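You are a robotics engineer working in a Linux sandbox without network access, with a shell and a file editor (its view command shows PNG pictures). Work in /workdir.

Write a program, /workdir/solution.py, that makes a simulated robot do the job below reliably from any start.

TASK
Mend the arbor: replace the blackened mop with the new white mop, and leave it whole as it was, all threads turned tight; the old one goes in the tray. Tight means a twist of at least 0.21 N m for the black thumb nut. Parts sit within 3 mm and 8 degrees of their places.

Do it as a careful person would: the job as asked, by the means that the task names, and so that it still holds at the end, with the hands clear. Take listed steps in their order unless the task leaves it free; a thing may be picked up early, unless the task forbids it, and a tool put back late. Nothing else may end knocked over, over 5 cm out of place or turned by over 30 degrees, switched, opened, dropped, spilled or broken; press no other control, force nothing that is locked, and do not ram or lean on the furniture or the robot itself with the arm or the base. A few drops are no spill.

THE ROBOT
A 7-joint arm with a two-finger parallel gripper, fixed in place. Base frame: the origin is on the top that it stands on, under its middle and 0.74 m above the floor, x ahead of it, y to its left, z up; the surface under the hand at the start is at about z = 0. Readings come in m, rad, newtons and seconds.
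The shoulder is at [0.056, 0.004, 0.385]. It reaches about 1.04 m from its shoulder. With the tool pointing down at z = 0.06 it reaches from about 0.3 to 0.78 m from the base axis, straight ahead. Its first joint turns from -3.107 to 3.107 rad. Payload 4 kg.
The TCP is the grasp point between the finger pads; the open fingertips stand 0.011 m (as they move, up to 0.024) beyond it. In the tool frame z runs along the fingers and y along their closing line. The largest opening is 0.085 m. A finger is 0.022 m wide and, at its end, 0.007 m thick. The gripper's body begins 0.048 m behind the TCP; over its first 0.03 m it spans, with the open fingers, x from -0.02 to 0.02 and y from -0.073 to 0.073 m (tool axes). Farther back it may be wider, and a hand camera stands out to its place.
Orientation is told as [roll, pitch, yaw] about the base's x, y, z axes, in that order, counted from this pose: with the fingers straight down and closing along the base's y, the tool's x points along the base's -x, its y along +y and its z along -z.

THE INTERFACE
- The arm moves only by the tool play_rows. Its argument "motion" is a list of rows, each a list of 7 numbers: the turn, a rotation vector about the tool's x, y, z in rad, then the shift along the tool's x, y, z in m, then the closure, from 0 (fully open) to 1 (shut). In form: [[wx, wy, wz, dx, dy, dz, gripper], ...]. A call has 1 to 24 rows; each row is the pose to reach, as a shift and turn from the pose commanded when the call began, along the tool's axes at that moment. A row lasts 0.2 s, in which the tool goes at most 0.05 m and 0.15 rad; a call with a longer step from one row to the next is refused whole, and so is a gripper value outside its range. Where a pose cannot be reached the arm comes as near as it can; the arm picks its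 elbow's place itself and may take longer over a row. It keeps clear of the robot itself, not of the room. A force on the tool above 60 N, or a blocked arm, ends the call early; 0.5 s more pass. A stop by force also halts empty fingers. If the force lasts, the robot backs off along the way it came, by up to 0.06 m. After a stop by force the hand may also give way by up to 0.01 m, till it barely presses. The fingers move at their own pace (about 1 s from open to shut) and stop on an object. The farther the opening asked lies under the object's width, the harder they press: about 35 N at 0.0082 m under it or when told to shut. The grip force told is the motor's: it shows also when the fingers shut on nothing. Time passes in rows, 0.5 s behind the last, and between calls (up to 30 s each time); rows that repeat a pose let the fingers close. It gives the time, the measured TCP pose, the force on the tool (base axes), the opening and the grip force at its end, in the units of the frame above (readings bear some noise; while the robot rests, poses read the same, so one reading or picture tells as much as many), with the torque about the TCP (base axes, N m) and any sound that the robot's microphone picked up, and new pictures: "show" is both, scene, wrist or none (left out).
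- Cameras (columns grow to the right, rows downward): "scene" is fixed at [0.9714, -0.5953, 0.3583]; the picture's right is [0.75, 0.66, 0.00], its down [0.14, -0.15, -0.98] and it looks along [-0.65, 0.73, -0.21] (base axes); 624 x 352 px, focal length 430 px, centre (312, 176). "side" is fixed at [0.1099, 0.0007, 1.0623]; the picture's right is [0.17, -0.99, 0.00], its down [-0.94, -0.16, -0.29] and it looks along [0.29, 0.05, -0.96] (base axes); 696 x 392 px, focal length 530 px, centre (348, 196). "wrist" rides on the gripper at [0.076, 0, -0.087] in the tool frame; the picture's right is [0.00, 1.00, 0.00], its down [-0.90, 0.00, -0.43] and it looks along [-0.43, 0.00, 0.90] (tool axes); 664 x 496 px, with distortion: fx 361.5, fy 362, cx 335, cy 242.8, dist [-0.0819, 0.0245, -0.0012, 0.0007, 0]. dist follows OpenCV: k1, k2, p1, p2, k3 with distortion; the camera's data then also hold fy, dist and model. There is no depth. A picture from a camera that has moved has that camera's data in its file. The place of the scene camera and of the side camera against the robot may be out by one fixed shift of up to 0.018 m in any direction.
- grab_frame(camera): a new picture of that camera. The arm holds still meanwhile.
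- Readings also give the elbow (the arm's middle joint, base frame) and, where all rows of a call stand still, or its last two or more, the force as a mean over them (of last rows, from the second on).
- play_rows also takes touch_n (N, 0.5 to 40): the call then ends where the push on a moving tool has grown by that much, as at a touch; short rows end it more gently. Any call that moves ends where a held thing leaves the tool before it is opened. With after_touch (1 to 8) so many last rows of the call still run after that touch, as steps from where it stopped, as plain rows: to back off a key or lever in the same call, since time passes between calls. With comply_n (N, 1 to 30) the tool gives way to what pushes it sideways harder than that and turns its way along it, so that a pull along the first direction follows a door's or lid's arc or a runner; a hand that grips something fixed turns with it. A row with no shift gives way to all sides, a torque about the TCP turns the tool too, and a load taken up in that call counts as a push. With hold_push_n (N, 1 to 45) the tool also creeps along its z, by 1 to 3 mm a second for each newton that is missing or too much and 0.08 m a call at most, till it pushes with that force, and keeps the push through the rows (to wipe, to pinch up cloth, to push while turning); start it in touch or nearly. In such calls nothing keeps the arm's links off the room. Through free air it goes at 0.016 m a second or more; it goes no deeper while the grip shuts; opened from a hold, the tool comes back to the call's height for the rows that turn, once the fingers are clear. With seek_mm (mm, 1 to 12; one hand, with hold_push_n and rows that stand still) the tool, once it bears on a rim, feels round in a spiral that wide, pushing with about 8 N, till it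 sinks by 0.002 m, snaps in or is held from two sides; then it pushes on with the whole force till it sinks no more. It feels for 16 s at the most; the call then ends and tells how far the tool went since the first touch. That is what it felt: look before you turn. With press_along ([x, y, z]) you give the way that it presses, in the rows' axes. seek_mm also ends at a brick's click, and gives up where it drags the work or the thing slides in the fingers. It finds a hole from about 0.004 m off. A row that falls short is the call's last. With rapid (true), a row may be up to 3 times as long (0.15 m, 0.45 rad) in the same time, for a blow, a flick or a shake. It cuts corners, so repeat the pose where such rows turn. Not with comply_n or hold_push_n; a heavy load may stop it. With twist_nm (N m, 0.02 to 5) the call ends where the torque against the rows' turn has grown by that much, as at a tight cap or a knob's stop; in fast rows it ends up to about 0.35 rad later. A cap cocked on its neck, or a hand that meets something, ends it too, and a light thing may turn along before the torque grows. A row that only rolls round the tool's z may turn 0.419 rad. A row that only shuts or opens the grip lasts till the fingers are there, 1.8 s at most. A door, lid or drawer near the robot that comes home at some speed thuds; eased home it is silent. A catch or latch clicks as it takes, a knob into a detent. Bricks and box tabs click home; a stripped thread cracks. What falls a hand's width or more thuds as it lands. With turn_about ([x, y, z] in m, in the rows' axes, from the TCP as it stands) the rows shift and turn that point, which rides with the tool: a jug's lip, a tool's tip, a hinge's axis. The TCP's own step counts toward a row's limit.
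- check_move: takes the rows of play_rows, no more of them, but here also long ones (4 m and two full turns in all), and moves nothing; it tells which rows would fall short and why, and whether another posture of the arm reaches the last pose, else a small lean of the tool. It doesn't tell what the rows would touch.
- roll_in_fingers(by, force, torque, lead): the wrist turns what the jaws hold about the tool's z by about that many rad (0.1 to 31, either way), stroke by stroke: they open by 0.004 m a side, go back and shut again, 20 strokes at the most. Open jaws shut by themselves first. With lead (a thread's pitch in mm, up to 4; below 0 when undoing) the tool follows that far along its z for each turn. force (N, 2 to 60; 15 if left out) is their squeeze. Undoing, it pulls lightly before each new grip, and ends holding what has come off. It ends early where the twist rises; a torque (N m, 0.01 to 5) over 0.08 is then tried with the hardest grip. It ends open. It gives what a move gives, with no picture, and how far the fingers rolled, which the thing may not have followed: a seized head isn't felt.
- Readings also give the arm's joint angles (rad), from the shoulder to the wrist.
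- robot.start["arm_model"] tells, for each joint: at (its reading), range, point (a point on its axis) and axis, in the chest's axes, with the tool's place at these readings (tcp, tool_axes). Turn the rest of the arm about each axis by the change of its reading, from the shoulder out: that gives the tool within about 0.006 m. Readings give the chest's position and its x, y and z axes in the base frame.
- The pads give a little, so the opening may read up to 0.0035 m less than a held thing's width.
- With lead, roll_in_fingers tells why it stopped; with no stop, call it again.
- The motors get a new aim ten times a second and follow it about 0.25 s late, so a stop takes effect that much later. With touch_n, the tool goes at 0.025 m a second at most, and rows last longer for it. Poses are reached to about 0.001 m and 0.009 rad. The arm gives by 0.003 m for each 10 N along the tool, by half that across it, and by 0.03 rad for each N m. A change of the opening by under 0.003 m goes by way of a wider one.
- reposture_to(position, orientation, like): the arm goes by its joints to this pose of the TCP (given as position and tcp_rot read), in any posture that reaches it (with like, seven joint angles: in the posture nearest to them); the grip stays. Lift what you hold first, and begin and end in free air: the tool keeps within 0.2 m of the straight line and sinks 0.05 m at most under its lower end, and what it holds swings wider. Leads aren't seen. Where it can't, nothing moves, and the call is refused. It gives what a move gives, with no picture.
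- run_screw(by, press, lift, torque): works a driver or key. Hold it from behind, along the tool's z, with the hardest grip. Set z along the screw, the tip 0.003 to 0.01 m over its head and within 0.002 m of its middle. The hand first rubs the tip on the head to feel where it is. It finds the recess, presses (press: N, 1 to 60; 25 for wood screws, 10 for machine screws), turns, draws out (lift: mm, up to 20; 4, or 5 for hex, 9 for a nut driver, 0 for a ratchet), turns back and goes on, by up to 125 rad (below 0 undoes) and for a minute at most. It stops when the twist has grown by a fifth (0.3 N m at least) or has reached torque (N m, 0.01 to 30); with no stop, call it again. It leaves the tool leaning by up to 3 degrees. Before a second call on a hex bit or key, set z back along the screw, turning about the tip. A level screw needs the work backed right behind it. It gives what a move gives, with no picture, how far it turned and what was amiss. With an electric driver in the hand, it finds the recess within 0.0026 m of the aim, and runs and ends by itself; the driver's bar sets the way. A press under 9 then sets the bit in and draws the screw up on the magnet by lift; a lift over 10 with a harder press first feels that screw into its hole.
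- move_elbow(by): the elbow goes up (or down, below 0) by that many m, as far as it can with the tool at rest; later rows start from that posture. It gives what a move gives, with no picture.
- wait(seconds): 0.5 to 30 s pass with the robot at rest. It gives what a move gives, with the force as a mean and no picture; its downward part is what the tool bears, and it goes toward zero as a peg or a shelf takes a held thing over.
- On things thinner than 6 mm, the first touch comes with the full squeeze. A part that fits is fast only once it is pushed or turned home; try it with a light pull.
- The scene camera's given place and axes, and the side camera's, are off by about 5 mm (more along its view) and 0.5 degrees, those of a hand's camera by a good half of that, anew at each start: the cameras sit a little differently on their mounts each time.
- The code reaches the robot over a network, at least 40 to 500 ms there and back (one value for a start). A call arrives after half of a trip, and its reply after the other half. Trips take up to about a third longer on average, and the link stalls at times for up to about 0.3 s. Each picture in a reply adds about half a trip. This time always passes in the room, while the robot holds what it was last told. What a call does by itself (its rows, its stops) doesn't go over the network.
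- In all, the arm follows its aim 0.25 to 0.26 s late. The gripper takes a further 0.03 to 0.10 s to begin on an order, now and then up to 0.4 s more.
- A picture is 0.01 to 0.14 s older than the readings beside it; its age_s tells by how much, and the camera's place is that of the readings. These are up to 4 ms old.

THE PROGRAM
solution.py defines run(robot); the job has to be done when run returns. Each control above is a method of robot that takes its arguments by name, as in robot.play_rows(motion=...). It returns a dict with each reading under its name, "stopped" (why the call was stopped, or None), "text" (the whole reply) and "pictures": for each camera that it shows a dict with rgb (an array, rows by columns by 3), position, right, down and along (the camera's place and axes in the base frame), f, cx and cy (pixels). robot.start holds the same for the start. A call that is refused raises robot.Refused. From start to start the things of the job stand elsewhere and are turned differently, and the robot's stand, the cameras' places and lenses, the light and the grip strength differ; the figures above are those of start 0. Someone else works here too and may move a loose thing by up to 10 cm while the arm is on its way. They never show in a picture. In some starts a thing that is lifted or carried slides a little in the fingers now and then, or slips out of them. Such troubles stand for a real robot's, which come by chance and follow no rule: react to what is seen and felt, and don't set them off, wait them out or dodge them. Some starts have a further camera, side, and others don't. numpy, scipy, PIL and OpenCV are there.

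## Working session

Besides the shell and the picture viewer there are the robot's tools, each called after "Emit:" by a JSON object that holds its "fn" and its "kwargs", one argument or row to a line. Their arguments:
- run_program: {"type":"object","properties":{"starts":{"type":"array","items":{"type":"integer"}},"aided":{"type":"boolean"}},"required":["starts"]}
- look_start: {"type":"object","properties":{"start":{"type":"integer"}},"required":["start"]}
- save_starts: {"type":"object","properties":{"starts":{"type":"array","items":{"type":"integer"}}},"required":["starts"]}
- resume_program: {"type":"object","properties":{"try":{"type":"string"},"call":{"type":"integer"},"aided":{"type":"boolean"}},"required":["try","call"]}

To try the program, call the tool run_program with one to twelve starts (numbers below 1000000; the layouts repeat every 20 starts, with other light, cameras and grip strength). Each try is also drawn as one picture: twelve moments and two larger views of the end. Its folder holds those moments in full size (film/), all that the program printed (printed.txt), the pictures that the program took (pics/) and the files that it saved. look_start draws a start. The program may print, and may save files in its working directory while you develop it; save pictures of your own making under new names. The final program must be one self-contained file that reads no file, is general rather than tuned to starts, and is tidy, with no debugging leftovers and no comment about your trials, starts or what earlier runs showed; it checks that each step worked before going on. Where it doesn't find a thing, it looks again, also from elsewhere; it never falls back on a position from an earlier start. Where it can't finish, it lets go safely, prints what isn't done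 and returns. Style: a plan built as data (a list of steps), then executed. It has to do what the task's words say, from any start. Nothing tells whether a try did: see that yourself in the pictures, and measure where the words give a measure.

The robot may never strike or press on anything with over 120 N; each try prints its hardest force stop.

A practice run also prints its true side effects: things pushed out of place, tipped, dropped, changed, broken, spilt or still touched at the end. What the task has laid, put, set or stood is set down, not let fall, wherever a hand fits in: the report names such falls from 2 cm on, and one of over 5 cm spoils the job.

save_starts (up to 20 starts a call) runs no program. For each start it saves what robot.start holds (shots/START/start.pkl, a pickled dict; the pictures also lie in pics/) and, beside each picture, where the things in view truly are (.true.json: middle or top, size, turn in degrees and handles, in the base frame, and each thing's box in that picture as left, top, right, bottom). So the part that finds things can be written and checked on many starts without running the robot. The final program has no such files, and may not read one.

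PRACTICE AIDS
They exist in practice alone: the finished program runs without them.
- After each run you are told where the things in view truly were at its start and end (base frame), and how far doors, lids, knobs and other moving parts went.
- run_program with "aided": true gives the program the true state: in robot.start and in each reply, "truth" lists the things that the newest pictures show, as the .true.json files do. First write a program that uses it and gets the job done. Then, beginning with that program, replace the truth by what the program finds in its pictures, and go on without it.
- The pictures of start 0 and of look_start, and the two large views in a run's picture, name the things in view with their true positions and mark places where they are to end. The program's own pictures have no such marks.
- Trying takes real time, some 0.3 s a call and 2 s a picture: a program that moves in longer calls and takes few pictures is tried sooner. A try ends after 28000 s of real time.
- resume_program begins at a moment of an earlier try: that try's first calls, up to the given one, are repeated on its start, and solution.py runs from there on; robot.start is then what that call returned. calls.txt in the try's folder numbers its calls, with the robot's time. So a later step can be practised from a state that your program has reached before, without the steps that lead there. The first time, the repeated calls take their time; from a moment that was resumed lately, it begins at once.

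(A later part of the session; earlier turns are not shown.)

Emit:
{"fn": "run_program", "kwargs": {
  "starts": [112,113,114,115,116,117,118,119,123,126,132,137]
}}

```text
start 112: the program ran to its end; ended at 538 s after 315 calls; force stops 0; side effects: none; picture: runs/028_start112/film.png
truly, at the start (base frame, m): arbor block middle [0.372, 0.268, 0.083], turned 22.0 degrees; yellow sisal mop middle [0.372, 0.268, 0.062], turned 22.0 degrees; white mop middle [0.313, 0.402, 0.008], turned 37.0 degrees; red felt mop middle [0.372, 0.268, 0.128], turned 22.0 degrees; steel flange middle [0.372, 0.268, 0.14], turned 22.0 degrees; black thumb nut middle [0.372, 0.268, 0.152], turned 22.0 degrees; blackened mop middle [0.372, 0.268, 0.095], turned 22.0 degrees; scrap top [0.563, 0.585, 0.004], turned 34.0 degrees
truly, at the end (base frame, m): arbor block middle [0.372, 0.267, 0.083], turned 22.0 degrees; yellow sisal mop middle [0.372, 0.267, 0.062], turned 21.0 degrees; white mop middle [0.372, 0.268, 0.095], turned 19.0 degrees; red felt mop middle [0.372, 0.268, 0.128], turned 19.0 degrees; steel flange middle [0.372, 0.268, 0.14], turned 19.0 degrees; black thumb nut middle [0.372, 0.267, 0.152], turned 50.0 degrees; blackened mop middle [0.561, 0.593, 0.012], turned 170.0 degrees; scrap top [0.563, 0.585, 0.004], turned 34.0 degrees
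Done: the white mop is on, the nut is tight and the blackened mop is in the tray.

start 113: the program ran to its end; ended at 595 s after 307 calls; force stops 0; side effects: none; picture: runs/028_start113/film.png
truly, at the start (base frame, m): arbor block middle [0.535, 0.352, 0.083], turned -178.0 degrees; yellow sisal mop middle [0.535, 0.352, 0.062], turned -178.0 degrees; white mop middle [0.5, 0.116, 0.008], turned -71.0 degrees; brass spacer middle [0.535, 0.352, 0.112], turned -178.0 degrees; red felt mop middle [0.535, 0.352, 0.128], turned -178.0 degrees; steel flange middle [0.535, 0.352, 0.14], turned -178.0 degrees; black thumb nut middle [0.535, 0.352, 0.152], turned -178.0 degrees; blackened mop middle [0.535, 0.352, 0.095], turned -178.0 degrees; scrap top [0.405, 0.236, 0.004], turned 119.0 degrees
truly, at the end (base frame, m): arbor block middle [0.535, 0.352, 0.083], turned -178.0 degrees; yellow sisal mop middle [0.535, 0.352, 0.062], turned -178.0 degrees; white mop middle [0.535, 0.352, 0.095], turned -70.0 degrees; brass spacer middle [0.535, 0.352, 0.112], turned 175.0 degrees; red felt mop middle [0.535, 0.352, 0.128], turned 179.0 degrees; steel flange middle [0.535, 0.352, 0.14], turned 176.0 degrees; black thumb nut middle [0.535, 0.352, 0.152], turned -147.0 degrees; blackened mop middle [0.408, 0.23, 0.012], turned -179.0 degrees; scrap top [0.405, 0.236, 0.004], turned 119.0 degrees; tray middle [0.405, 0.236, 0.013], turned 119.0 degrees
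Done: the white mop is on, the nut is tight and the blackened mop is in the tray.

start 114: the program ran to its end; ended at 503 s after 310 calls; force stops 0; side effects: none; picture: runs/028_start114/film.png
truly, at the start (base frame, m): arbor block middle [0.521, 0.097, 0.083], turned 28.0 degrees; yellow sisal mop middle [0.521, 0.097, 0.062], turned 28.0 degrees; brass spacer middle [0.521, 0.097, 0.078], turned 28.0 degrees; white mop middle [0.636, -0.13, 0.008], turned -20.0 degrees; brass spacer middle [0.521, 0.097, 0.112], turned 28.0 degrees; red felt mop middle [0.521, 0.097, 0.128], turned 28.0 degrees; steel flange middle [0.521, 0.097, 0.14], turned 28.0 degrees; black thumb nut middle [0.521, 0.097, 0.152], turned 28.0 degrees; blackened mop middle [0.521, 0.097, 0.095], turned 28.0 degrees; scrap top [0.718, 0.054, 0.004], turned 155.0 degrees
truly, at the end (base frame, m): arbor block middle [0.521, 0.097, 0.083], turned 28.0 degrees; yellow sisal mop middle [0.521, 0.097, 0.062], turned 28.0 degrees; brass spacer middle [0.521, 0.097, 0.078], turned 28.0 degrees; white mop middle [0.521, 0.097, 0.095], turned 0.0 degrees; brass spacer middle [0.52, 0.096, 0.112], turned 27.0 degrees; red felt mop middle [0.521, 0.096, 0.128], turned 25.0 degrees; steel flange middle [0.52, 0.096, 0.14], turned 25.0 degrees; black thumb nut middle [0.521, 0.097, 0.152], turned 55.0 degrees; blackened mop middle [0.724, 0.054, 0.012], turned -115.0 degrees; scrap top [0.718, 0.054, 0.004], turned 155.0 degrees
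Done: the white mop is on, the nut is tight and the blackened mop is in the tray.

start 115: the program ran to its end; ended at 613 s after 355 calls; force stops 0; side effects: none; picture: runs/028_start115/film.png
truly, at the start (base frame, m): arbor block middle [0.619, 0.291, 0.083], turned -20.0 degrees; yellow sisal mop middle [0.619, 0.291, 0.062], turned -20.0 degrees; brass spacer middle [0.619, 0.291, 0.078], turned -20.0 degrees; white mop middle [0.683, 0.062, 0.008], turned 136.0 degrees; brass spacer middle [0.619, 0.291, 0.112], turned -20.0 degrees; red felt mop middle [0.619, 0.291, 0.128], turned -20.0 degrees; steel flange middle [0.619, 0.291, 0.14], turned -20.0 degrees; black thumb nut middle [0.619, 0.291, 0.152], turned -20.0 degrees; blackened mop middle [0.619, 0.291, 0.095], turned -20.0 degrees; scrap top [0.83, 0.196, 0.004], turned -18.0 degrees
truly, at the end (base frame, m): arbor block middle [0.619, 0.292, 0.083], turned -20.0 degrees; yellow sisal mop middle [0.619, 0.292, 0.062], turned -21.0 degrees; brass spacer middle [0.619, 0.292, 0.078], turned -21.0 degrees; white mop middle [0.619, 0.292, 0.095], turned -172.0 degrees; brass spacer middle [0.619, 0.291, 0.112], turned -22.0 degrees; red felt mop middle [0.619, 0.292, 0.128], turned -20.0 degrees; steel flange middle [0.619, 0.292, 0.14], turned -24.0 degrees; black thumb nut middle [0.619, 0.292, 0.152], turned 12.0 degrees; blackened mop middle [0.836, 0.197, 0.012], turned -152.0 degrees; scrap top [0.83, 0.196, 0.004], turned -18.0 degrees
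put the white mop on: the fingers didn't close on the white mop
Done: the white mop is on, the nut is tight and the blackened mop is in the tray.

start 116: the program ran to its end; ended at 584 s after 332 calls; force stops 0; side effects: none; picture: runs/028_start116/film.png
truly, at the start (base frame, m): arbor block middle [0.452, 0.056, 0.083], turned 41.0 degrees; yellow sisal mop middle [0.452, 0.056, 0.062], turned 41.0 degrees; white mop middle [0.419, 0.194, 0.008], turned -3.0 degrees; brass spacer middle [0.452, 0.056, 0.112], turned 41.0 degrees; red felt mop middle [0.452, 0.056, 0.128], turned 41.0 degrees; steel flange middle [0.452, 0.056, 0.14], turned 41.0 degrees; black thumb nut middle [0.452, 0.056, 0.152], turned 41.0 degrees; blackened mop middle [0.452, 0.056, 0.095], turned 41.0 degrees; scrap top [0.727, 0.084, 0.004], turned -11.0 degrees
truly, at the end (base frame, m): arbor block middle [0.451, 0.056, 0.083], turned 41.0 degrees; yellow sisal mop middle [0.451, 0.056, 0.062], turned 41.0 degrees; white mop middle [0.451, 0.056, 0.095], turned 15.0 degrees; brass spacer middle [0.452, 0.056, 0.112], turned 41.0 degrees; red felt mop middle [0.451, 0.055, 0.128], turned 49.0 degrees; steel flange middle [0.451, 0.056, 0.14], turned 42.0 degrees; black thumb nut middle [0.451, 0.056, 0.152], turned 66.0 degrees; blackened mop middle [0.731, 0.083, 0.012], turned 42.0 degrees; scrap top [0.727, 0.084, 0.004], turned -11.0 degrees
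put the red mop back: the fingers didn't close on the red mop
Done: the white mop is on, the nut is tight and the blackened mop is in the tray.

start 117: the program ran to its end; ended at 535 s after 308 calls; force stops 0; side effects: none; picture: runs/028_start117/film.png
truly, at the start (base frame, m): arbor block middle [0.498, 0.321, 0.083], turned 21.0 degrees; yellow sisal mop middle [0.498, 0.321, 0.062], turned 21.0 degrees; brass spacer middle [0.498, 0.321, 0.078], turned 21.0 degrees; white mop middle [0.491, 0.126, 0.008], turned 134.0 degrees; brass spacer middle [0.498, 0.321, 0.112], turned 21.0 degrees; red felt mop middle [0.498, 0.321, 0.128], turned 21.0 degrees; steel flange middle [0.498, 0.321, 0.14], turned 21.0 degrees; black thumb nut middle [0.498, 0.321, 0.152], turned 21.0 degrees; blackened mop middle [0.498, 0.321, 0.095], turned 21.0 degrees; scrap top [0.537, -0.017, 0.004], turned 32.0 degrees; arbor leaflet middle [0.151, 0.328, 0.133], turned 1.0 degrees
truly, at the end (base frame, m): arbor block middle [0.498, 0.321, 0.083], turned 21.0 degrees; yellow sisal mop middle [0.498, 0.321, 0.062], turned 20.0 degrees; white mop middle [0.498, 0.321, 0.095], turned 150.0 degrees; brass spacer middle [0.498, 0.321, 0.112], turned 20.0 degrees; red felt mop middle [0.498, 0.322, 0.128], turned 16.0 degrees; steel flange middle [0.498, 0.321, 0.14], turned 19.0 degrees; black thumb nut middle [0.498, 0.321, 0.152], turned 48.0 degrees; blackened mop middle [0.539, -0.017, 0.012], turned -151.0 degrees; scrap top [0.537, -0.017, 0.004], turned 32.0 degrees
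Done: the white mop is on, the nut is tight and the blackened mop is in the tray.

start 118: the program ran to its end; ended at 599 s after 343 calls; force stops 0; side effects: none; picture: runs/028_start118/film.png
truly, at the start (base frame, m): arbor block middle [0.35, 0.284, 0.083], turned 53.0 degrees; steel flange middle [0.35, 0.284, 0.05], turned 53.0 degrees; yellow sisal mop middle [0.35, 0.284, 0.062], turned 53.0 degrees; brass spacer middle [0.35, 0.284, 0.078], turned 53.0 degrees; white mop middle [0.209, 0.362, 0.008], turned -127.0 degrees; brass spacer middle [0.35, 0.284, 0.112], turned 53.0 degrees; red felt mop middle [0.35, 0.284, 0.128], turned 53.0 degrees; steel flange middle [0.35, 0.284, 0.14], turned 53.0 degrees; black thumb nut middle [0.35, 0.284, 0.152], turned 53.0 degrees; blackened mop middle [0.35, 0.284, 0.095], turned 53.0 degrees; scrap top [0.345, 0.499, 0.004], turned -121.0 degrees; arbor leaflet middle [-0.01, 0.492, 0.133], turned 40.0 degrees; tray middle [0.345, 0.499, 0.013], turned -121.0 degrees
truly, at the end (base frame, m): arbor block middle [0.349, 0.284, 0.083], turned 53.0 degrees; steel flange middle [0.349, 0.284, 0.05], turned 53.0 degrees; yellow sisal mop middle [0.349, 0.284, 0.062], turned 53.0 degrees; brass spacer middle [0.349, 0.284, 0.078], turned 53.0 degrees; white mop middle [0.349, 0.284, 0.095], turned -151.0 degrees; brass spacer middle [0.349, 0.284, 0.112], turned 51.0 degrees; red felt mop middle [0.349, 0.284, 0.128], turned 52.0 degrees; steel flange middle [0.349, 0.284, 0.14], turned 50.0 degrees; black thumb nut middle [0.349, 0.284, 0.152], turned 78.0 degrees; blackened mop middle [0.35, 0.501, 0.012], turned 69.0 degrees; scrap top [0.346, 0.499, 0.004], turned -121.0 degrees
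put the red mop back: the red mop has slid in the fingers
Done: the white mop is on, the nut is tight and the blackened mop is in the tray.

start 119: the program ran to its end; ended at 642 s after 340 calls; force stops 0; side effects: none; picture: runs/028_start119/film.png
truly, at the start (base frame, m): arbor block middle [0.674, -0.091, 0.083], turned 159.0 degrees; yellow sisal mop middle [0.674, -0.091, 0.062], turned 159.0 degrees; white mop middle [0.371, 0.099, 0.008], turned -134.0 degrees; brass spacer middle [0.674, -0.091, 0.112], turned 159.0 degrees; red felt mop middle [0.674, -0.091, 0.128], turned 159.0 degrees; steel flange middle [0.674, -0.091, 0.14], turned 159.0 degrees; black thumb nut middle [0.674, -0.091, 0.152], turned 159.0 degrees; blackened mop middle [0.674, -0.091, 0.095], turned 159.0 degrees; scrap top [0.348, -0.095, 0.004], turned 169.0 degrees
truly, at the end (base frame, m): arbor block middle [0.674, -0.091, 0.083], turned 159.0 degrees; yellow sisal mop middle [0.674, -0.091, 0.062], turned 159.0 degrees; white mop middle [0.674, -0.091, 0.095], turned -157.0 degrees; brass spacer middle [0.674, -0.092, 0.112], turned 157.0 degrees; red felt mop middle [0.674, -0.091, 0.128], turned 155.0 degrees; steel flange middle [0.674, -0.091, 0.14], turned 168.0 degrees; black thumb nut middle [0.674, -0.091, 0.152], turned -173.0 degrees; blackened mop middle [0.345, -0.101, 0.012], turned 152.0 degrees; scrap top [0.348, -0.095, 0.004], turned 169.0 degrees
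lay the flange aside: the flange isn't between the fingers
Done: the white mop is on, the nut is tight and the blackened mop is in the tray.

start 123: the program ran to its end; ended at 938 s after 458 calls; force stops 0; side effects: none; picture: runs/028_start123/film.png
truly, at the start (base frame, m): arbor block middle [0.441, 0.499, 0.083], turned 178.0 degrees; steel flange middle [0.441, 0.499, 0.05], turned 178.0 degrees; yellow sisal mop middle [0.441, 0.499, 0.062], turned 178.0 degrees; brass spacer middle [0.441, 0.499, 0.078], turned 178.0 degrees; white mop middle [0.288, 0.392, 0.008], turned 122.0 degrees; brass spacer middle [0.441, 0.499, 0.112], turned 178.0 degrees; red felt mop middle [0.441, 0.499, 0.128], turned 178.0 degrees; steel flange middle [0.441, 0.499, 0.14], turned 178.0 degrees; black thumb nut middle [0.441, 0.499, 0.152], turned 178.0 degrees; blackened mop middle [0.441, 0.499, 0.095], turned 178.0 degrees; scrap top [0.084, 0.31, 0.004], turned -139.0 degrees; arbor leaflet middle [0.646, 0.367, 0.133], turned -128.0 degrees
truly, at the end (base frame, m): arbor block middle [0.441, 0.499, 0.083], turned 178.0 degrees; steel flange middle [0.441, 0.499, 0.05], turned 178.0 degrees; yellow sisal mop middle [0.441, 0.499, 0.062], turned 178.0 degrees; brass spacer middle [0.441, 0.499, 0.078], turned 178.0 degrees; white mop middle [0.288, 0.392, 0.008], turned 122.0 degrees; brass spacer middle [0.441, 0.499, 0.112], turned 178.0 degrees; red felt mop middle [0.441, 0.499, 0.128], turned 178.0 degrees; steel flange middle [0.441, 0.499, 0.14], turned 178.0 degrees; black thumb nut middle [-0.017, 0.116, 0.007], turned 171.0 degrees; blackened mop middle [0.441, 0.499, 0.095], turned 178.0 degrees; scrap top [0.084, 0.31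, 0.004], turned -139.0 degrees
lay the nut aside: the thumb nut isn't between the fingers
lay the nut aside: the thumb nut wasn't found
lay the nut aside: the thumb nut wasn't found
lay the nut aside: the thumb nut wasn't found
lay the nut aside: the thumb nut wasn't found
lay the nut aside: the thumb nut wasn't found
lay the nut aside: the thumb nut wasn't found
lay the nut aside: the thumb nut wasn't found
Not done: lay the nut aside; lay the flange aside; lay the red mop aside; lay the spacer aside; put the blackened mop in the tray; put the white mop on; put the spacer back; put the red mop back; put the flange back; put the nut back; tighten the nut; stand clear

start 126: the program ran to its end; ended at 565 s after 316 calls; force stops 0; side effects: none; picture: runs/028_start126/film.png
truly, at the start (base frame, m): arbor block middle [0.485, 0.028, 0.083], turned 43.0 degrees; steel flange middle [0.485, 0.028, 0.05], turned 43.0 degrees; yellow sisal mop middle [0.485, 0.028, 0.062], turned 43.0 degrees; brass spacer middle [0.485, 0.028, 0.078], turned 43.0 degrees; white mop middle [0.655, -0.067, 0.008], turned -112.0 degrees; brass spacer middle [0.485, 0.028, 0.112], turned 43.0 degrees; red felt mop middle [0.485, 0.028, 0.128], turned 43.0 degrees; steel flange middle [0.485, 0.028, 0.14], turned 43.0 degrees; black thumb nut middle [0.485, 0.028, 0.152], turned 43.0 degrees; blackened mop middle [0.485, 0.028, 0.095], turned 43.0 degrees; scrap top [0.851, -0.105, 0.004], turned -40.0 degrees
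truly, at the end (base frame, m): arbor block middle [0.485, 0.028, 0.083], turned 43.0 degrees; steel flange middle [0.485, 0.028, 0.05], turned 42.0 degrees; yellow sisal mop middle [0.485, 0.028, 0.062], turned 42.0 degrees; brass spacer middle [0.485, 0.028, 0.078], turned 42.0 degrees; white mop middle [0.485, 0.028, 0.095], turned -86.0 degrees; brass spacer middle [0.484, 0.027, 0.112], turned 36.0 degrees; red felt mop middle [0.485, 0.028, 0.128], turned 26.0 degrees; steel flange middle [0.485, 0.028, 0.14], turned 35.0 degrees; black thumb nut middle [0.485, 0.028, 0.152], turned 67.0 degrees; blackened mop middle [0.856, -0.104, 0.012], turned -77.0 degrees; scrap top [0.851, -0.105, 0.004], turned -40.0 degrees; arbor leaflet middle [0.385, 0.231, 0.133], turned 0.0 degrees
Done: the white mop is on, the nut is tight and the blackened mop is in the tray.

start 132: the program ran to its end; ended at 777 s after 458 calls; force stops 0; side effects: none; picture: runs/028_start132/film.png
truly, at the start (base frame, m): arbor block middle [0.372, 0.268, 0.083], turned 22.0 degrees; yellow sisal mop middle [0.372, 0.268, 0.062], turned 22.0 degrees; brass spacer middle [0.372, 0.268, 0.078], turned 22.0 degrees; white mop middle [0.313, 0.402, 0.008], turned 37.0 degrees; brass spacer middle [0.372, 0.268, 0.112], turned 22.0 degrees; red felt mop middle [0.372, 0.268, 0.128], turned 22.0 degrees; steel flange middle [0.372, 0.268, 0.14], turned 22.0 degrees; black thumb nut middle [0.372, 0.268, 0.152], turned 22.0 degrees; blackened mop middle [0.372, 0.268, 0.095], turned 22.0 degrees; scrap top [0.563, 0.585, 0.004], turned 34.0 degrees; arbor leaflet middle [-0.063, 0.376, 0.133], turned 40.0 degrees
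truly, at the end (base frame, m): arbor block middle [0.372, 0.268, 0.083], turned 22.0 degrees; yellow sisal mop middle [0.372, 0.268, 0.062], turned 22.0 degrees; brass spacer middle [0.372, 0.268, 0.078], turned 22.0 degrees; white mop middle [0.372, 0.267, 0.095], turned 21.0 degrees; brass spacer middle [0.372, 0.267, 0.112], turned 22.0 degrees; red felt mop middle [0.372, 0.267, 0.128], turned 21.0 degrees; steel flange middle [0.372, 0.268, 0.14], turned 21.0 degrees; black thumb nut middle [0.372, 0.268, 0.152], turned -11.0 degrees; blackened mop middle [0.562, 0.591, 0.012], turned 169.0 degrees; scrap top [0.563, 0.585, 0.004], turned 34.0 degrees
put the blackened mop in the tray: the arm fell short of a pose
put the nut back: the hand has no room or reach for the thumb nut
put the nut back: the hand has no room or reach for the thumb nut
put the nut back: the thumb nut can't be taken where it lies
put the nut back: the fingers didn't close on the thumb nut
Done: the white mop is on, the nut is tight and the blackened mop is in the tray.

start 137: the program ran to its end; ended at 585 s after 314 calls; force stops 0; side effects: none; picture: runs/028_start137/film.png
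truly, at the start (base frame, m): arbor block middle [0.498, 0.321, 0.083], turned 21.0 degrees; steel flange middle [0.498, 0.321, 0.05], turned 21.0 degrees; yellow sisal mop middle [0.498, 0.321, 0.062], turned 21.0 degrees; brass spacer middle [0.498, 0.321, 0.078], turned 21.0 degrees; white mop middle [0.49, 0.126, 0.008], turned 134.0 degrees; brass spacer middle [0.498, 0.321, 0.112], turned 21.0 degrees; red felt mop middle [0.498, 0.321, 0.128], turned 21.0 degrees; steel flange middle [0.498, 0.321, 0.14], turned 21.0 degrees; black thumb nut middle [0.498, 0.321, 0.152], turned 21.0 degrees; blackened mop middle [0.498, 0.321, 0.095], turned 21.0 degrees; scrap top [0.537, -0.017, 0.004], turned 32.0 degrees; arbor leaflet middle [0.151, 0.329, 0.133], turned 1.0 degrees
truly, at the end (base frame, m): arbor block middle [0.498, 0.321, 0.083], turned 21.0 degrees; steel flange middle [0.498, 0.321, 0.05], turned 20.0 degrees; yellow sisal mop middle [0.498, 0.321, 0.062], turned 20.0 degrees; brass spacer middle [0.498, 0.321, 0.078], turned 20.0 degrees; white mop middle [0.498, 0.321, 0.095], turned 150.0 degrees; brass spacer middle [0.498, 0.321, 0.112], turned 19.0 degrees; red felt mop middle [0.498, 0.321, 0.128], turned 16.0 degrees; steel flange middle [0.498, 0.321, 0.14], turned 18.0 degrees; black thumb nut middle [0.498, 0.321, 0.152], turned 49.0 degrees; blackened mop middle [0.541, -0.019, 0.012], turned -150.0 degrees; scrap top [0.537, -0.017, 0.004], turned 32.0 degrees
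Done: the white mop is on, the nut is tight and the blackened mop is in the tray.
```

```bash
cd /workdir; ls; cmp solution.py dev/sol_028_final.py && echo same; ls dev dev/parts
```

```text
__pycache__
dev
pics
runs
shots
solution.py
start0
same
dev:
base.py
build.sh
data.py
devtail.py
drops.py
drops_0.pkl
drops_1.pkl
drops_10.pkl
drops_11.pkl
drops_12.pkl
drops_13.pkl
drops_2.pkl
drops_3.pkl
drops_4.pkl
drops_6.pkl
drops_7.pkl
drops_9.pkl
ed.py
fit5.py
holds.py
ins.py
mont.py
parts
parts_017
parts_026
probe1.py
probe2.py
probe3.py
probe4.py
probe5.py
probe6.py
probe7.py
probe8.py
res.sh
rp.py
sol_017.py
sol_026_final.py
sol_028_final.py
stats.py
t5.py
t5b.py
t5c.py
t5d.py
t5e.py
t6.py
tr.sh
true.pkl
vis.py

dev/parts:
10_head.py
20_things.py
25_geometry.py
30_view.py
40_arm.py
50_bench.py
60_job.py
70_plan.py
```

```bash
cd /workdir; sed -n 1,480p solution.py
```

```text
"""Mend the arbor: swap the blackened mop for the white one and close the stack again.

Everything is found with the wrist camera. Lengths are in metres and angles in radians,
in the base frame. The place of a round part is the middle of its upper face.
"""
from collections import Counter, namedtuple
from contextlib import suppress
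from itertools import product

import cv2
import numpy as np
from scipy import ndimage, optimize
from scipy.spatial import cKDTree
from scipy.spatial.transform import Rotation

UP = np.array([0.0, 0.0, 1.0])
TURN = 2 * np.pi


# ---------------------------------------------------------------- what the things are like

# A colour is a box in (brightness, redness, blueness), each a log against the table's grey.
Colour = namedtuple("Colour", "low high")
GREY = Colour((-0.70, -0.015, -0.02), (0.35, 0.013, 0.02))
GREEN = Colour((-1.30, -0.35, -0.22), (0.30, -0.11, -0.03))
RED = Colour((-1.60, 0.40, -0.30), (0.10, 1.50, 0.05))
BRASS = Colour((-1.00, 0.12, -1.30), (0.50, 0.50, -0.45))
CREAM = Colour((-0.15, 0.028, -0.11), (0.90, 0.075, -0.04))
DARK = Colour((-2.20, 0.010, -0.17), (-0.30, 0.130, -0.02))
STEEL = Colour((-0.45, -0.010, -0.13), (0.90, 0.080, 0.03))
ANY_COLOUR = Colour((-9, -9, -9), (9, 9, 9))

# edges: radii of the circles on the upper face; face: the radius at which it has its colour;
# bite: how far the fingertips reach down its side.
Part = namedtuple("Part", "name radius height edges colour face bite")
NUT = Part("thumb nut", 0.0155, 0.014, (0.0155, 0.0055), DARK, 0.010, 0.0105)
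FLANGE = Part("flange", 0.018, 0.010, (0.0178, 0.0057), STEEL, 0.012, 0.0078)
RED_MOP = Part("red mop", 0.025, 0.014, (0.0249, 0.0117, 0.0055), RED, 0.021, 0.011)
SPACER = Part("spacer", 0.011, 0.018, (0.0107, 0.0055), BRASS, 0.008, 0.013)
OLD_MOP = Part("blackened mop", 0.028, 0.016, (0.0279, 0.0117, 0.0055), DARK, 0.025, 0.012)
NEW_MOP = Part("white mop", 0.028, 0.016, (0.0279, 0.0117, 0.0055), CREAM, 0.018, 0.010)
YELLOW_MOP = Part("yellow mop", 0.026, 0.014, (0.0258,), BRASS, 0.018, 0.0)

STACK = (YELLOW_MOP, SPACER, OLD_MOP, SPACER, RED_MOP, FLANGE, NUT)
STACK_FOOT = 0.055
NUT_BOSS = 0.0095    # the radius of the step on the nut's lower face
SPINDLE_TOP, SPINDLE_TIP = 0.166, 0.0042
PITCH, THREAD_TURNS = 0.0015, 6.1
BLOCK_HALF, BLOCK_TOP = (0.065, 0.045), 0.028
TRAY_HALF, TRAY_RIM, TRAY_FLOOR = (0.055, 0.055), 0.025, 0.004
LEAFLET_HALF, LEAFLET_TOP, LEAFLET_SLOPE = (0.21, 0.0965), 0.27, 0.5


def stack_top(stack):
    return STACK_FOOT + sum(part.height for part in stack)


def loose_rise(part):
    """How far above its seat a part rests when it is only slid onto the spindle."""
    return PITCH * THREAD_TURNS if part is NUT else 0.0


# A shape is a list of features: level patches, of which at least a share has their colour.
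Feature = namedtuple("Feature", "share patches")
Patch = namedtuple("Patch", "colour z x0 x1 y0 y1")


def box_on_table(colour, z, half):
    """The shape of a coloured box with bare table round it."""
    x, y = np.add(half, 0.01)
    sides = [(-x, x, y, y + 0.02), (-x, x, -y - 0.02, -y), (x, x + 0.02, -y, y), (-x - 0.02, -x, -y, y)]
    return [Feature(1.0, [Patch(colour, z, -half[0], half[0], -half[1], half[1])]),
            Feature(0.7, [Patch(GREY, z, *side) for side in sides])]


def on_leaflet(colour, z, left, right):
    """The patch in which the leaflet's sloping board passes through the height z."""
    y = LEAFLET_SLOPE * z - LEAFLET_HALF[1]
    return Patch(colour, z, left, right, y - 0.005, y + 0.005)


BLOCK_SHAPE = box_on_table(GREEN, 0.018, BLOCK_HALF)
ARBOR_SHAPE = BLOCK_SHAPE + [Feature(0.25, [Patch(RED, 0.130, -0.026, 0.026, -0.026, 0.026)])]
TRAY_SHAPE = box_on_table(RED, 0.013, TRAY_HALF)
LEAFLET_SHAPE = [
    Feature(0.7, [on_leaflet(CREAM, z, -0.21, 0.21) for z in (0.11, 0.17, 0.23)]),
    Feature(1.0, [on_leaflet(GREEN, z, 0.075, 0.165) for z in (0.025, 0.068)]),
    Feature(0.8, [on_leaflet(CREAM, z, *span) for z in (0.025, 0.068)
                  for span in ((0.0, 0.06), (0.18, 0.21))]),
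    Feature(0.9, [Patch(GREY, 0.0, -0.05, 0.25, -0.135, -0.105), on_leaflet(GREY, 0.025, 0.22, 0.26)]),
]


# ---------------------------------------------------------------- geometry

Pose = namedtuple("Pose", "place yaw lean")
CAMERA_PLACE = np.array([0.0763, 0.0, -0.0865])     # in the tool frame
FINGER_HALF_WIDTH = 0.011


def axes(yaw, lean=0.0):
    """The tool's axes; a lean tips the fingers toward the camera's side."""
    return Rotation.from_euler("xyz", [0, lean, yaw]).as_matrix() @ np.diag([-1.0, 1.0, -1.0])


def heading(yaw):
    return np.array([np.cos(yaw), np.sin(yaw), 0.0])


def azimuth_of(place):
    return np.arctan2(place[1], place[0])


def outward_yaw(place):
    """The yaw at which the camera is on the far side and the wrist mid-way in its range."""
    return azimuth_of(place) + np.pi


def at_height(place, z):
    return np.array([place[0], place[1], z])


def apart(a, b):
    """Level distance."""
    return np.linalg.norm((np.asarray(a) - b)[..., :2], axis=-1)


def unit(vectors):
    return vectors / np.linalg.norm(vectors, axis=-1, keepdims=True)


def at_radius(place, least, most, z):
    """The place brought within these distances of the robot's base, at a height."""
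    return np.clip(apart(place, 0), least, most) * heading(azimuth_of(place)) + z * UP


def within(spot, half, points):
    """Whether the points are over the rectangle of this half size at a spot."""
    sides = np.array([heading(spot.yaw), heading(spot.yaw + TURN / 4)])
    return (abs((points - spot.place) @ sides.T) < half).all(-1)


def underside(part, upright):
    """How far a part reaches below its middle; `upright` is the cosine of its tilt."""
    return part.radius * np.sqrt(np.maximum(1 - upright ** 2, 0)) + part.height / 2 * abs(upright)


def ring(radius, count=32):
    angles = np.arange(count) * TURN / count
    return radius * np.column_stack([np.cos(angles), np.sin(angles), np.zeros(count)])


def grid(middle, reach, step):
    """Level points about a middle, as (rows along y, columns along x, 3)."""
    ticks = step * np.arange(-round(reach / step), round(reach / step) + 1)
    x, y = np.meshgrid(ticks, ticks)
    return middle + np.stack([x, y, np.zeros_like(x)], -1)


def fingertip(width):
    """How far the fingertips stand beyond the TCP at this opening."""
    return np.interp(width, (0.021, 0.030, 0.042, 0.056, 0.0685, 0.085),
                     (0.0242, 0.0235, 0.0223, 0.0199, 0.0169, 0.011))


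def finger_balls(width):
    """Balls (x, y, z, radius) in the tool frame that cover the fingers."""
    half, tip = width / 2, fingertip(width)
    finger = [(half + 0.005, tip - 0.006, 0.011), (half + 0.006, tip - 0.018, 0.012),
              (half + 0.008, tip - 0.032, 0.014), (half + 0.014, tip - 0.048, 0.018),
              (half / 2 + 0.034, -0.048, 0.017), (0.052, -0.068, 0.021)]
    return np.array([(0, side * y, z, r) for y, z, r in finger for side in (-1, 1)])


def hand_balls(width):
    """Balls that cover the fingers, the palm, the wrist and what is mounted on it."""
    body = [(0, 0, z, 0.047) for z in (-0.09, -0.14, -0.19, -0.24, -0.29)]
    mounted = [(0.08, 0, -0.10, 0.035), (-0.05, 0, -0.12, 0.03), (0.055, 0, -0.17, 0.05)]
    return np.vstack([finger_balls(width), body, mounted])


# ---------------------------------------------------------------- pictures

def tints(rgb):
    """A picture as (brightness, redness, blueness) against its commonest grey, the table."""
    red, green, blue = cv2.split(np.log(cv2.GaussianBlur(rgb.astype(np.float32), (0, 0), 0.8) + 4))
    image = np.dstack([green, red - green, blue - green])
    lit = image[::4, ::4][green[::4, ::4] > np.percentile(green, 30)]
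    counts, reds, blues = np.histogram2d(lit[:, 1], lit[:, 2], 60, [(-0.3, 0.3)] * 2)
    i, j = np.unravel_index(ndimage.gaussian_filter(counts, 1).argmax(), counts.shape)
    table = np.hypot(lit[:, 1] - reds[i] - 0.005, lit[:, 2] - blues[j] - 0.005) < 0.025
    return image - np.median(lit[table], axis=0)


def likeness(values, colour):
    """1 where the tints have the colour, fading to 0 just outside it."""
    beyond = np.maximum(np.float32(colour.low) - values, values - np.float32(colour.high))
    return np.clip(1 - (beyond / np.float32([0.1, 0.012, 0.012])).max(-1), 0, 1)


class View:
    """A wrist picture and where it was taken from."""

    def __init__(self, picture, mount):
        given = np.column_stack([picture[k] for k in ("right", "down", "along")])
        self.given = np.array(picture["position"]), Rotation.from_matrix(given).as_matrix()
        self.focal = np.array([picture["f"], picture.get("fy", picture["f"])])
        self.centre = np.array([picture["cx"], picture["cy"]])
        self.dist = np.array(picture.get("dist", np.zeros(5)), float)
        self.correct(mount)
        self.tints = tints(picture["rgb"])
        self.open = np.ones(self.tints.shape[:2], np.float32)

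    def hide(self, balls):
        """Leaves out of the view what these balls (x, y, z, radius) cover."""
        for ball in balls:
            outline = self.pixels(ball[:3] + ring(1.1 * ball[3], 16) @ self.axes.T)
            cv2.fillConvexPoly(self.open, outline.astype(np.int32), 0)
        return self

    def correct(self, mount):
        """Applies the camera's shift and turn on its mount (six numbers, in its own axes)."""
        place, given = self.given
        self.eye = place + given @ mount[:3]
        self.axes = given @ Rotation.from_rotvec(mount[3:]).as_matrix()

    def pixels(self, points):
        """Where base points (..., 3) show in the picture."""
        d = (points - self.eye) @ self.axes
        x, y = np.moveaxis(np.clip(d[..., :2] / np.maximum(d[..., 2:], 1e-3), -1.6, 1.6), -1, 0)
        k1, k2, p1, p2, k3 = self.dist
        rr = x * x + y * y
        gain = 1 + rr * (k1 + rr * (k2 + rr * k3))
        bent = np.stack([x * gain + 2 * p1 * x * y + p2 * (rr + 2 * x * x),
                         y * gain + 2 * p2 * x * y + p1 * (rr + 2 * y * y)], -1)
        return bent * self.focal + self.centre

    def sample(self, image, points):
        """An image of this view at base points (rows, columns, 3); zero outside the picture."""
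        return cv2.remap(image, self.pixels(points).astype(np.float32), None, cv2.INTER_LINEAR)

    def shows(self, colour):
        return likeness(cv2.blur(self.tints, (3, 3)), colour) * self.open


def coverage(views, colour, grids, unseen):
    """For each grid of points, the share of the views that see the colour there."""
    shown = [view.shows(colour) for view in views]
    for points in grids:
        seen = sum(view.sample(view.open, points) for view in views)
        told = sum(view.sample(image, points) for view, image in zip(views, shown))
        yield (told + unseen * np.maximum(1 - seen, 0)) / np.maximum(seen, 1)


Spot = namedtuple("Spot", "place yaw score")


def find_shape(views, shape, near, reach, step, turn):
    """The spot within reach of `near` where the views best show a shape that repeats by `turn`."""
    patches = [patch for feature in shape for patch in feature.patches]
    size = max(np.hypot(max(-p.x0, p.x1), max(-p.y0, p.y1)) for p in patches)
    cells, kernel = grid(at_height(near, 0), reach + size, step), grid(np.zeros(3), size, step)
    layers = {}
    for colour in {p.colour for p in patches}:
        heights = sorted({p.z for p in patches if p.colour == colour})
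        found = coverage(views, colour, [cells + z * UP for z in heights], unseen=0.1)
        layers.update({(colour, z): layer for z, layer in zip(heights, found)})
    allowed = (apart(cells, near) <= reach) & (apart(cells, 0) < 0.95)
    best = Spot(None, 0.0, -1.0)
    for yaw in np.arange(0, turn, np.radians(5)):
        x, y = kernel @ heading(yaw), kernel @ heading(yaw + TURN / 4)
        score = 1.0
        for feature in shape:
            masks = {}
            for p in feature.patches:
                inside = (np.clip(np.minimum(x - p.x0, p.x1 - x) / step + 0.5, 0, 1)
                          * np.clip(np.minimum(y - p.y0, p.y1 - y) / step + 0.5, 0, 1))
                masks[p[:2]] = masks.get(p[:2], 0) + inside / inside.sum()
            share = sum(cv2.filter2D(layers[key], -1, mask) for key, mask in masks.items())
            score = score * np.minimum(share / len(feature.patches) / feature.share, 1)
        score = cv2.GaussianBlur(score, (0, 0), 0.005 / step) * allowed
        if score.max() > best.score:
            best = Spot(cells.reshape(-1, 3)[score.argmax()], yaw, float(score.max()))
    return best


def find_wall(views, leaflet):
    """A spot at the foot of the wall, which runs along the table's side behind the leaflet."""
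    cells = grid(leaflet.place, 0.8, 0.01)
    bare = ndimage.binary_opening(next(coverage(views, GREY, [cells], 0.0)) > 0.55, iterations=2)
    patches = ndimage.label(bare)[0]
    table = cells[patches == np.bincount(patches[bare]).argmax()] - leaflet.place
    skew = np.radians(cv2.minAreaRect(np.float32(table[:, :2]))[2]) - leaflet.yaw
    yaw = leaflet.yaw + (skew + TURN / 8) % (TURN / 4) - TURN / 8
    back = heading(yaw + TURN / 4)
    return Spot(leaflet.place + max((table @ back).max(), LEAFLET_HALF[1]) * back, yaw, leaflet.score)


def edge_contrast(view, circles, centres, gap):
    """From 0 to 1, how plainly the view shows the circles (radius, rise) about each centre."""
    total = 0
    for radius, rise in circles:
        inner, outer = (view.sample(view.tints, centres[:, None] + ring(r, 24) + rise * UP)
                        for r in (radius - gap, radius + gap))
        change = np.linalg.norm(inner - outer, axis=-1)
        total += (change / (change + 0.15)).mean(1)
    return total / len(circles)


def fit_circles(view, circles, centre):
    """Refines the centre of level circles from their edges.

    Also gives by what share they look too large, and the share of their length that fits.
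    """
    spokes = ring(1.0, 64)
    scale = 0.0
    for window in (0.0018, 0.0010):
        offsets = np.linspace(-window, window, 25)
        terms, misses, weights = [], [], []
        for radius, rise in circles:
            points = spokes[:, None] * (radius * (1 + scale) + offsets)[:, None]
            profile = view.sample(view.tints, centre + rise * UP + points)
            in_sight = view.sample(view.open, centre + rise * UP + points).min(1)
            slope = np.linalg.norm(ndimage.gaussian_filter1d(
                profile, 0.0003 / (offsets[1] - offsets[0]), axis=1, order=1, mode="nearest"), axis=-1)
            peak, change = slope.argmax(1), slope.sum(1)
            terms.append(np.column_stack([spokes[:, :2], np.full(len(spokes), radius)]))
            misses.append(offsets[peak])
            weights.append(in_sight * change / (change + 0.1) * (abs(peak - 12) < 10))
        terms, misses, weights = map(np.concatenate, (terms, misses, weights))
        fix = np.zeros(3)
        for spread in (0.001, 0.0006, 0.0004, 0.0003):
            trust = np.sqrt(weights / (1 + ((misses - terms @ fix) / spread) ** 2))
            fix = np.linalg.lstsq(terms * trust[:, None], misses * trust, rcond=None)[0]
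        centre, scale = centre + at_height(fix, 0), scale + fix[2]
    return centre, scale, float(np.mean((weights > 0.4) & (abs(misses - terms @ fix) < 0.0005)))


Sighting = namedtuple("Sighting", "place quality")


def find_part(view, part, near, reach, more=(), enough=0.33):
    """A part lying flat within reach of `near` and at its height, or None.

    `more` are further circles (radius, rise) that go with it; `enough` is the least quality.
    """
    circles = [(radius, 0.0) for radius in part.edges] + list(more)
    step = 0.001 if reach < 0.03 else 0.002
    face = np.float32(abs(apart(grid(np.zeros(3), part.face, step), 0) - part.face) < 0.6 * step)
    cells = grid(near, reach + part.face, step)
    coloured = view.sample(likeness(view.tints, part.colour) * view.open, cells)
    share = cv2.filter2D(coloured, -1, face / face.sum())
    likely = (share > 0.4) & (apart(cells, near) <= reach)
    if not likely.any():
        return None
    centres, share = cells[likely], share[likely]
    contrast = np.concatenate([edge_contrast(view, circles, some, step)
                               for some in np.array_split(centres, len(centres) // 4000 + 1)])
    best = np.argmax(contrast * np.sqrt(share))
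    place, scale, fit = fit_circles(view, circles, centres[best])
    quality = float(contrast[best] * fit)
    return Sighting(place, quality) if quality > enough and abs(scale) < 0.09 else None


def find_stack(view, stack, rise, near, reach, enough=0.33):
    """The top part of a stack, `rise` above its seat: by itself, the part under it and the spindle."""
    top, z = stack[-1], stack_top(stack) + rise
    more = [(SPINDLE_TIP, SPINDLE_TOP - z)] if z < SPINDLE_TOP else []
    if stack[-2].radius > top.radius + 0.005:
        more.append((stack[-2].edges[0], -top.height))
    return find_part(view, top, at_height(near, z), reach, more, enough)


def shows_something(view, place, radius):
    """Whether anything with sharp edges, unlike a shadow, is so near a place."""
    cells = grid(place, radius, 0.001)
    slope = np.gradient(cv2.GaussianBlur(view.sample(view.tints, cells), (0, 0), 1), axis=(0, 1))
    in_sight = ndimage.minimum_filter(view.sample(view.open, cells), 9) > 0.99
    sharp = (np.linalg.norm(slope, axis=(0, 3)) > 0.1) & in_sight & (apart(cells, place) < radius)
    return sharp.mean() > 0.01


def shows_boss(view, place):
    """Whether the nut at this place has its stepped face up."""
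    face = np.stack([place + ring(NUT_BOSS + off) for off in np.linspace(-0.002, 0.002, 9)])
    return np.ptp(view.sample(view.tints, face)[..., 0], axis=0).mean() > 0.08


# A part in any attitude: its middle, and the pole, which is the way its hole points.
Solid = namedtuple("Solid", "middle pole score")
RIM = ring(1.0, 32)[1::2]
OUTLINE = np.vstack([RIM + np.outer(np.sign(RIM[:, 1]), UP),
                     [(x, 0, z) for x in (-1, 1) for z in (-0.6, 0, 0.6)]])


def solid_match(view, coloured, part, middles, poles, gap):
    """For each middle and pole, how well the view shows the part there, and how much of it is in sight."""
    sight = unit(middles - view.eye)
    facing = np.sum(poles * sight, axis=1)
    poles = poles * -np.sign(facing)[:, None]
    across = unit(np.cross(poles, sight))
    frames = np.stack([across, np.cross(across, poles), poles], axis=1)

    def at(image, points):
        return view.sample(image, middles[:, None] + points @ frames)

    def contrast(inner, outer):
        change = np.linalg.norm(at(view.tints, inner) - at(view.tints, outer), axis=-1)
        return change / (change + 0.15)

    size = np.array([part.edges[0], part.edges[0], part.height / 2])
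    seen = at(view.open, OUTLINE * size)
    outline = (contrast(OUTLINE * (size - gap), OUTLINE * (size + gap)) * seen).mean(1)
    face = contrast(*(np.vstack([RIM[::2] * (radius + off) + size * UP for radius in part.edges[1:]])
                      for off in (-gap, gap))).mean(1) * seen.mean(1)
    colour = (at(coloured, OUTLINE * [part.face, part.face, size[2] - 0.003]).mean(1)
              * (1 - at(coloured, OUTLINE * (size + 0.005)).mean(1)) ** 2)
    weight = np.minimum(1.5 * abs(facing), 1)
    return (outline + weight * face) / (1 + weight) * (0.3 + 0.7 * colour), seen.mean(1)


def find_solid(views, part, rests):
    """The part resting on one of these points: the best of many guesses, bettered round by round."""
    random, count, kept = np.random.default_rng(0), 12000, 120
    coloured = [view.shows(part.colour) * (1 - view.shows(GREY)) for view in views]
    poles = unit(random.normal(size=(count, 3)) + np.outer(random.random(count) < 0.3, 20 * UP))
    middles = (random.choice(rests, count) + random.normal(0, 0.001, (count, 3))
               + np.outer(underside(part, poles[:, 2]), UP))
    for spread in np.geomspace(1, 0.1, 14):
        match, seen = np.sum([solid_match(view, image, part, middles, poles, 0.0003 + 0.0022 * spread)
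                              for view, image in zip(views, coloured)], axis=0)
        score = match / np.maximum(seen, 2.0)
        best = np.tile(np.argsort(-score)[:kept], 10)
        noise = random.normal(0, spread, (2, len(best), 3))
        noise[:, :kept] = 0
        middles, poles = middles[best] + 0.003 * noise[0], unit(poles[best] + 0.25 * noise[1])
    return Solid(middles[0], poles[0] * np.sign(poles[0, 2]), float(score.max()))


def solve_mount(sightings):
    """The camera's shift and turn on its mount, from still things seen from several sides.

    `sightings` has a list of (view, place seen) for each thing.
    """
    pixels = [[view.pixels(place) for view, place in seen] for seen in sightings]

    def misses(guess):
        rows = [guess[:3] / 0.003 * 0.3, guess[3:6] / 0.006 * 0.3]
        for seen, marks, xy in zip(sightings, pixels, guess[6:].reshape(-1, 2)):
            for (view, place), mark in zip(seen, marks):
                view.correct(guess[:6])
                rows.append(view.pixels(at_height(xy, place[2])) - mark)
        return np.concatenate(rows)

    first = np.concatenate([np.zeros(6)] + [seen[-1][1][:2] for seen in sightings])
    return optimize.least_squares(misses, first, loss="soft_l1", f_scale=0.6, x_scale=0.001).x[:6]


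# ---------------------------------------------------------------- the arm

class Trouble(Exception):
    """Something didn't go as planned; the step may be tried again."""


def closure_for(width):
    return float(np.clip((0.0852 - width) / 0.0855, 0, 1))


def between(start, goal, step, turn_step=0.14):
    """The poses from one to another, without the first, on an arc round the robot's base."""
    a, b = np.array([(azimuth_of(pose.place), apart(pose.place, 0), pose.place[2], pose.yaw, pose.lean)
                     for pose in (start, goal)])
    length = np.linalg.norm((b - a)[:3] * [max(a[1], b[1]), 1, 1])
    count = int(np.ceil(max(length / step, np.linalg.norm((b - a)[3:]) / turn_step, 1)))
    return [Pose(radius * heading(azimuth) + z * UP, yaw, lean)
            for azimuth, radius, z, yaw, lean in np.linspace(a, b, count + 1)[1:]]


class Arm:
    """Moves the arm in poses of the base frame.
```

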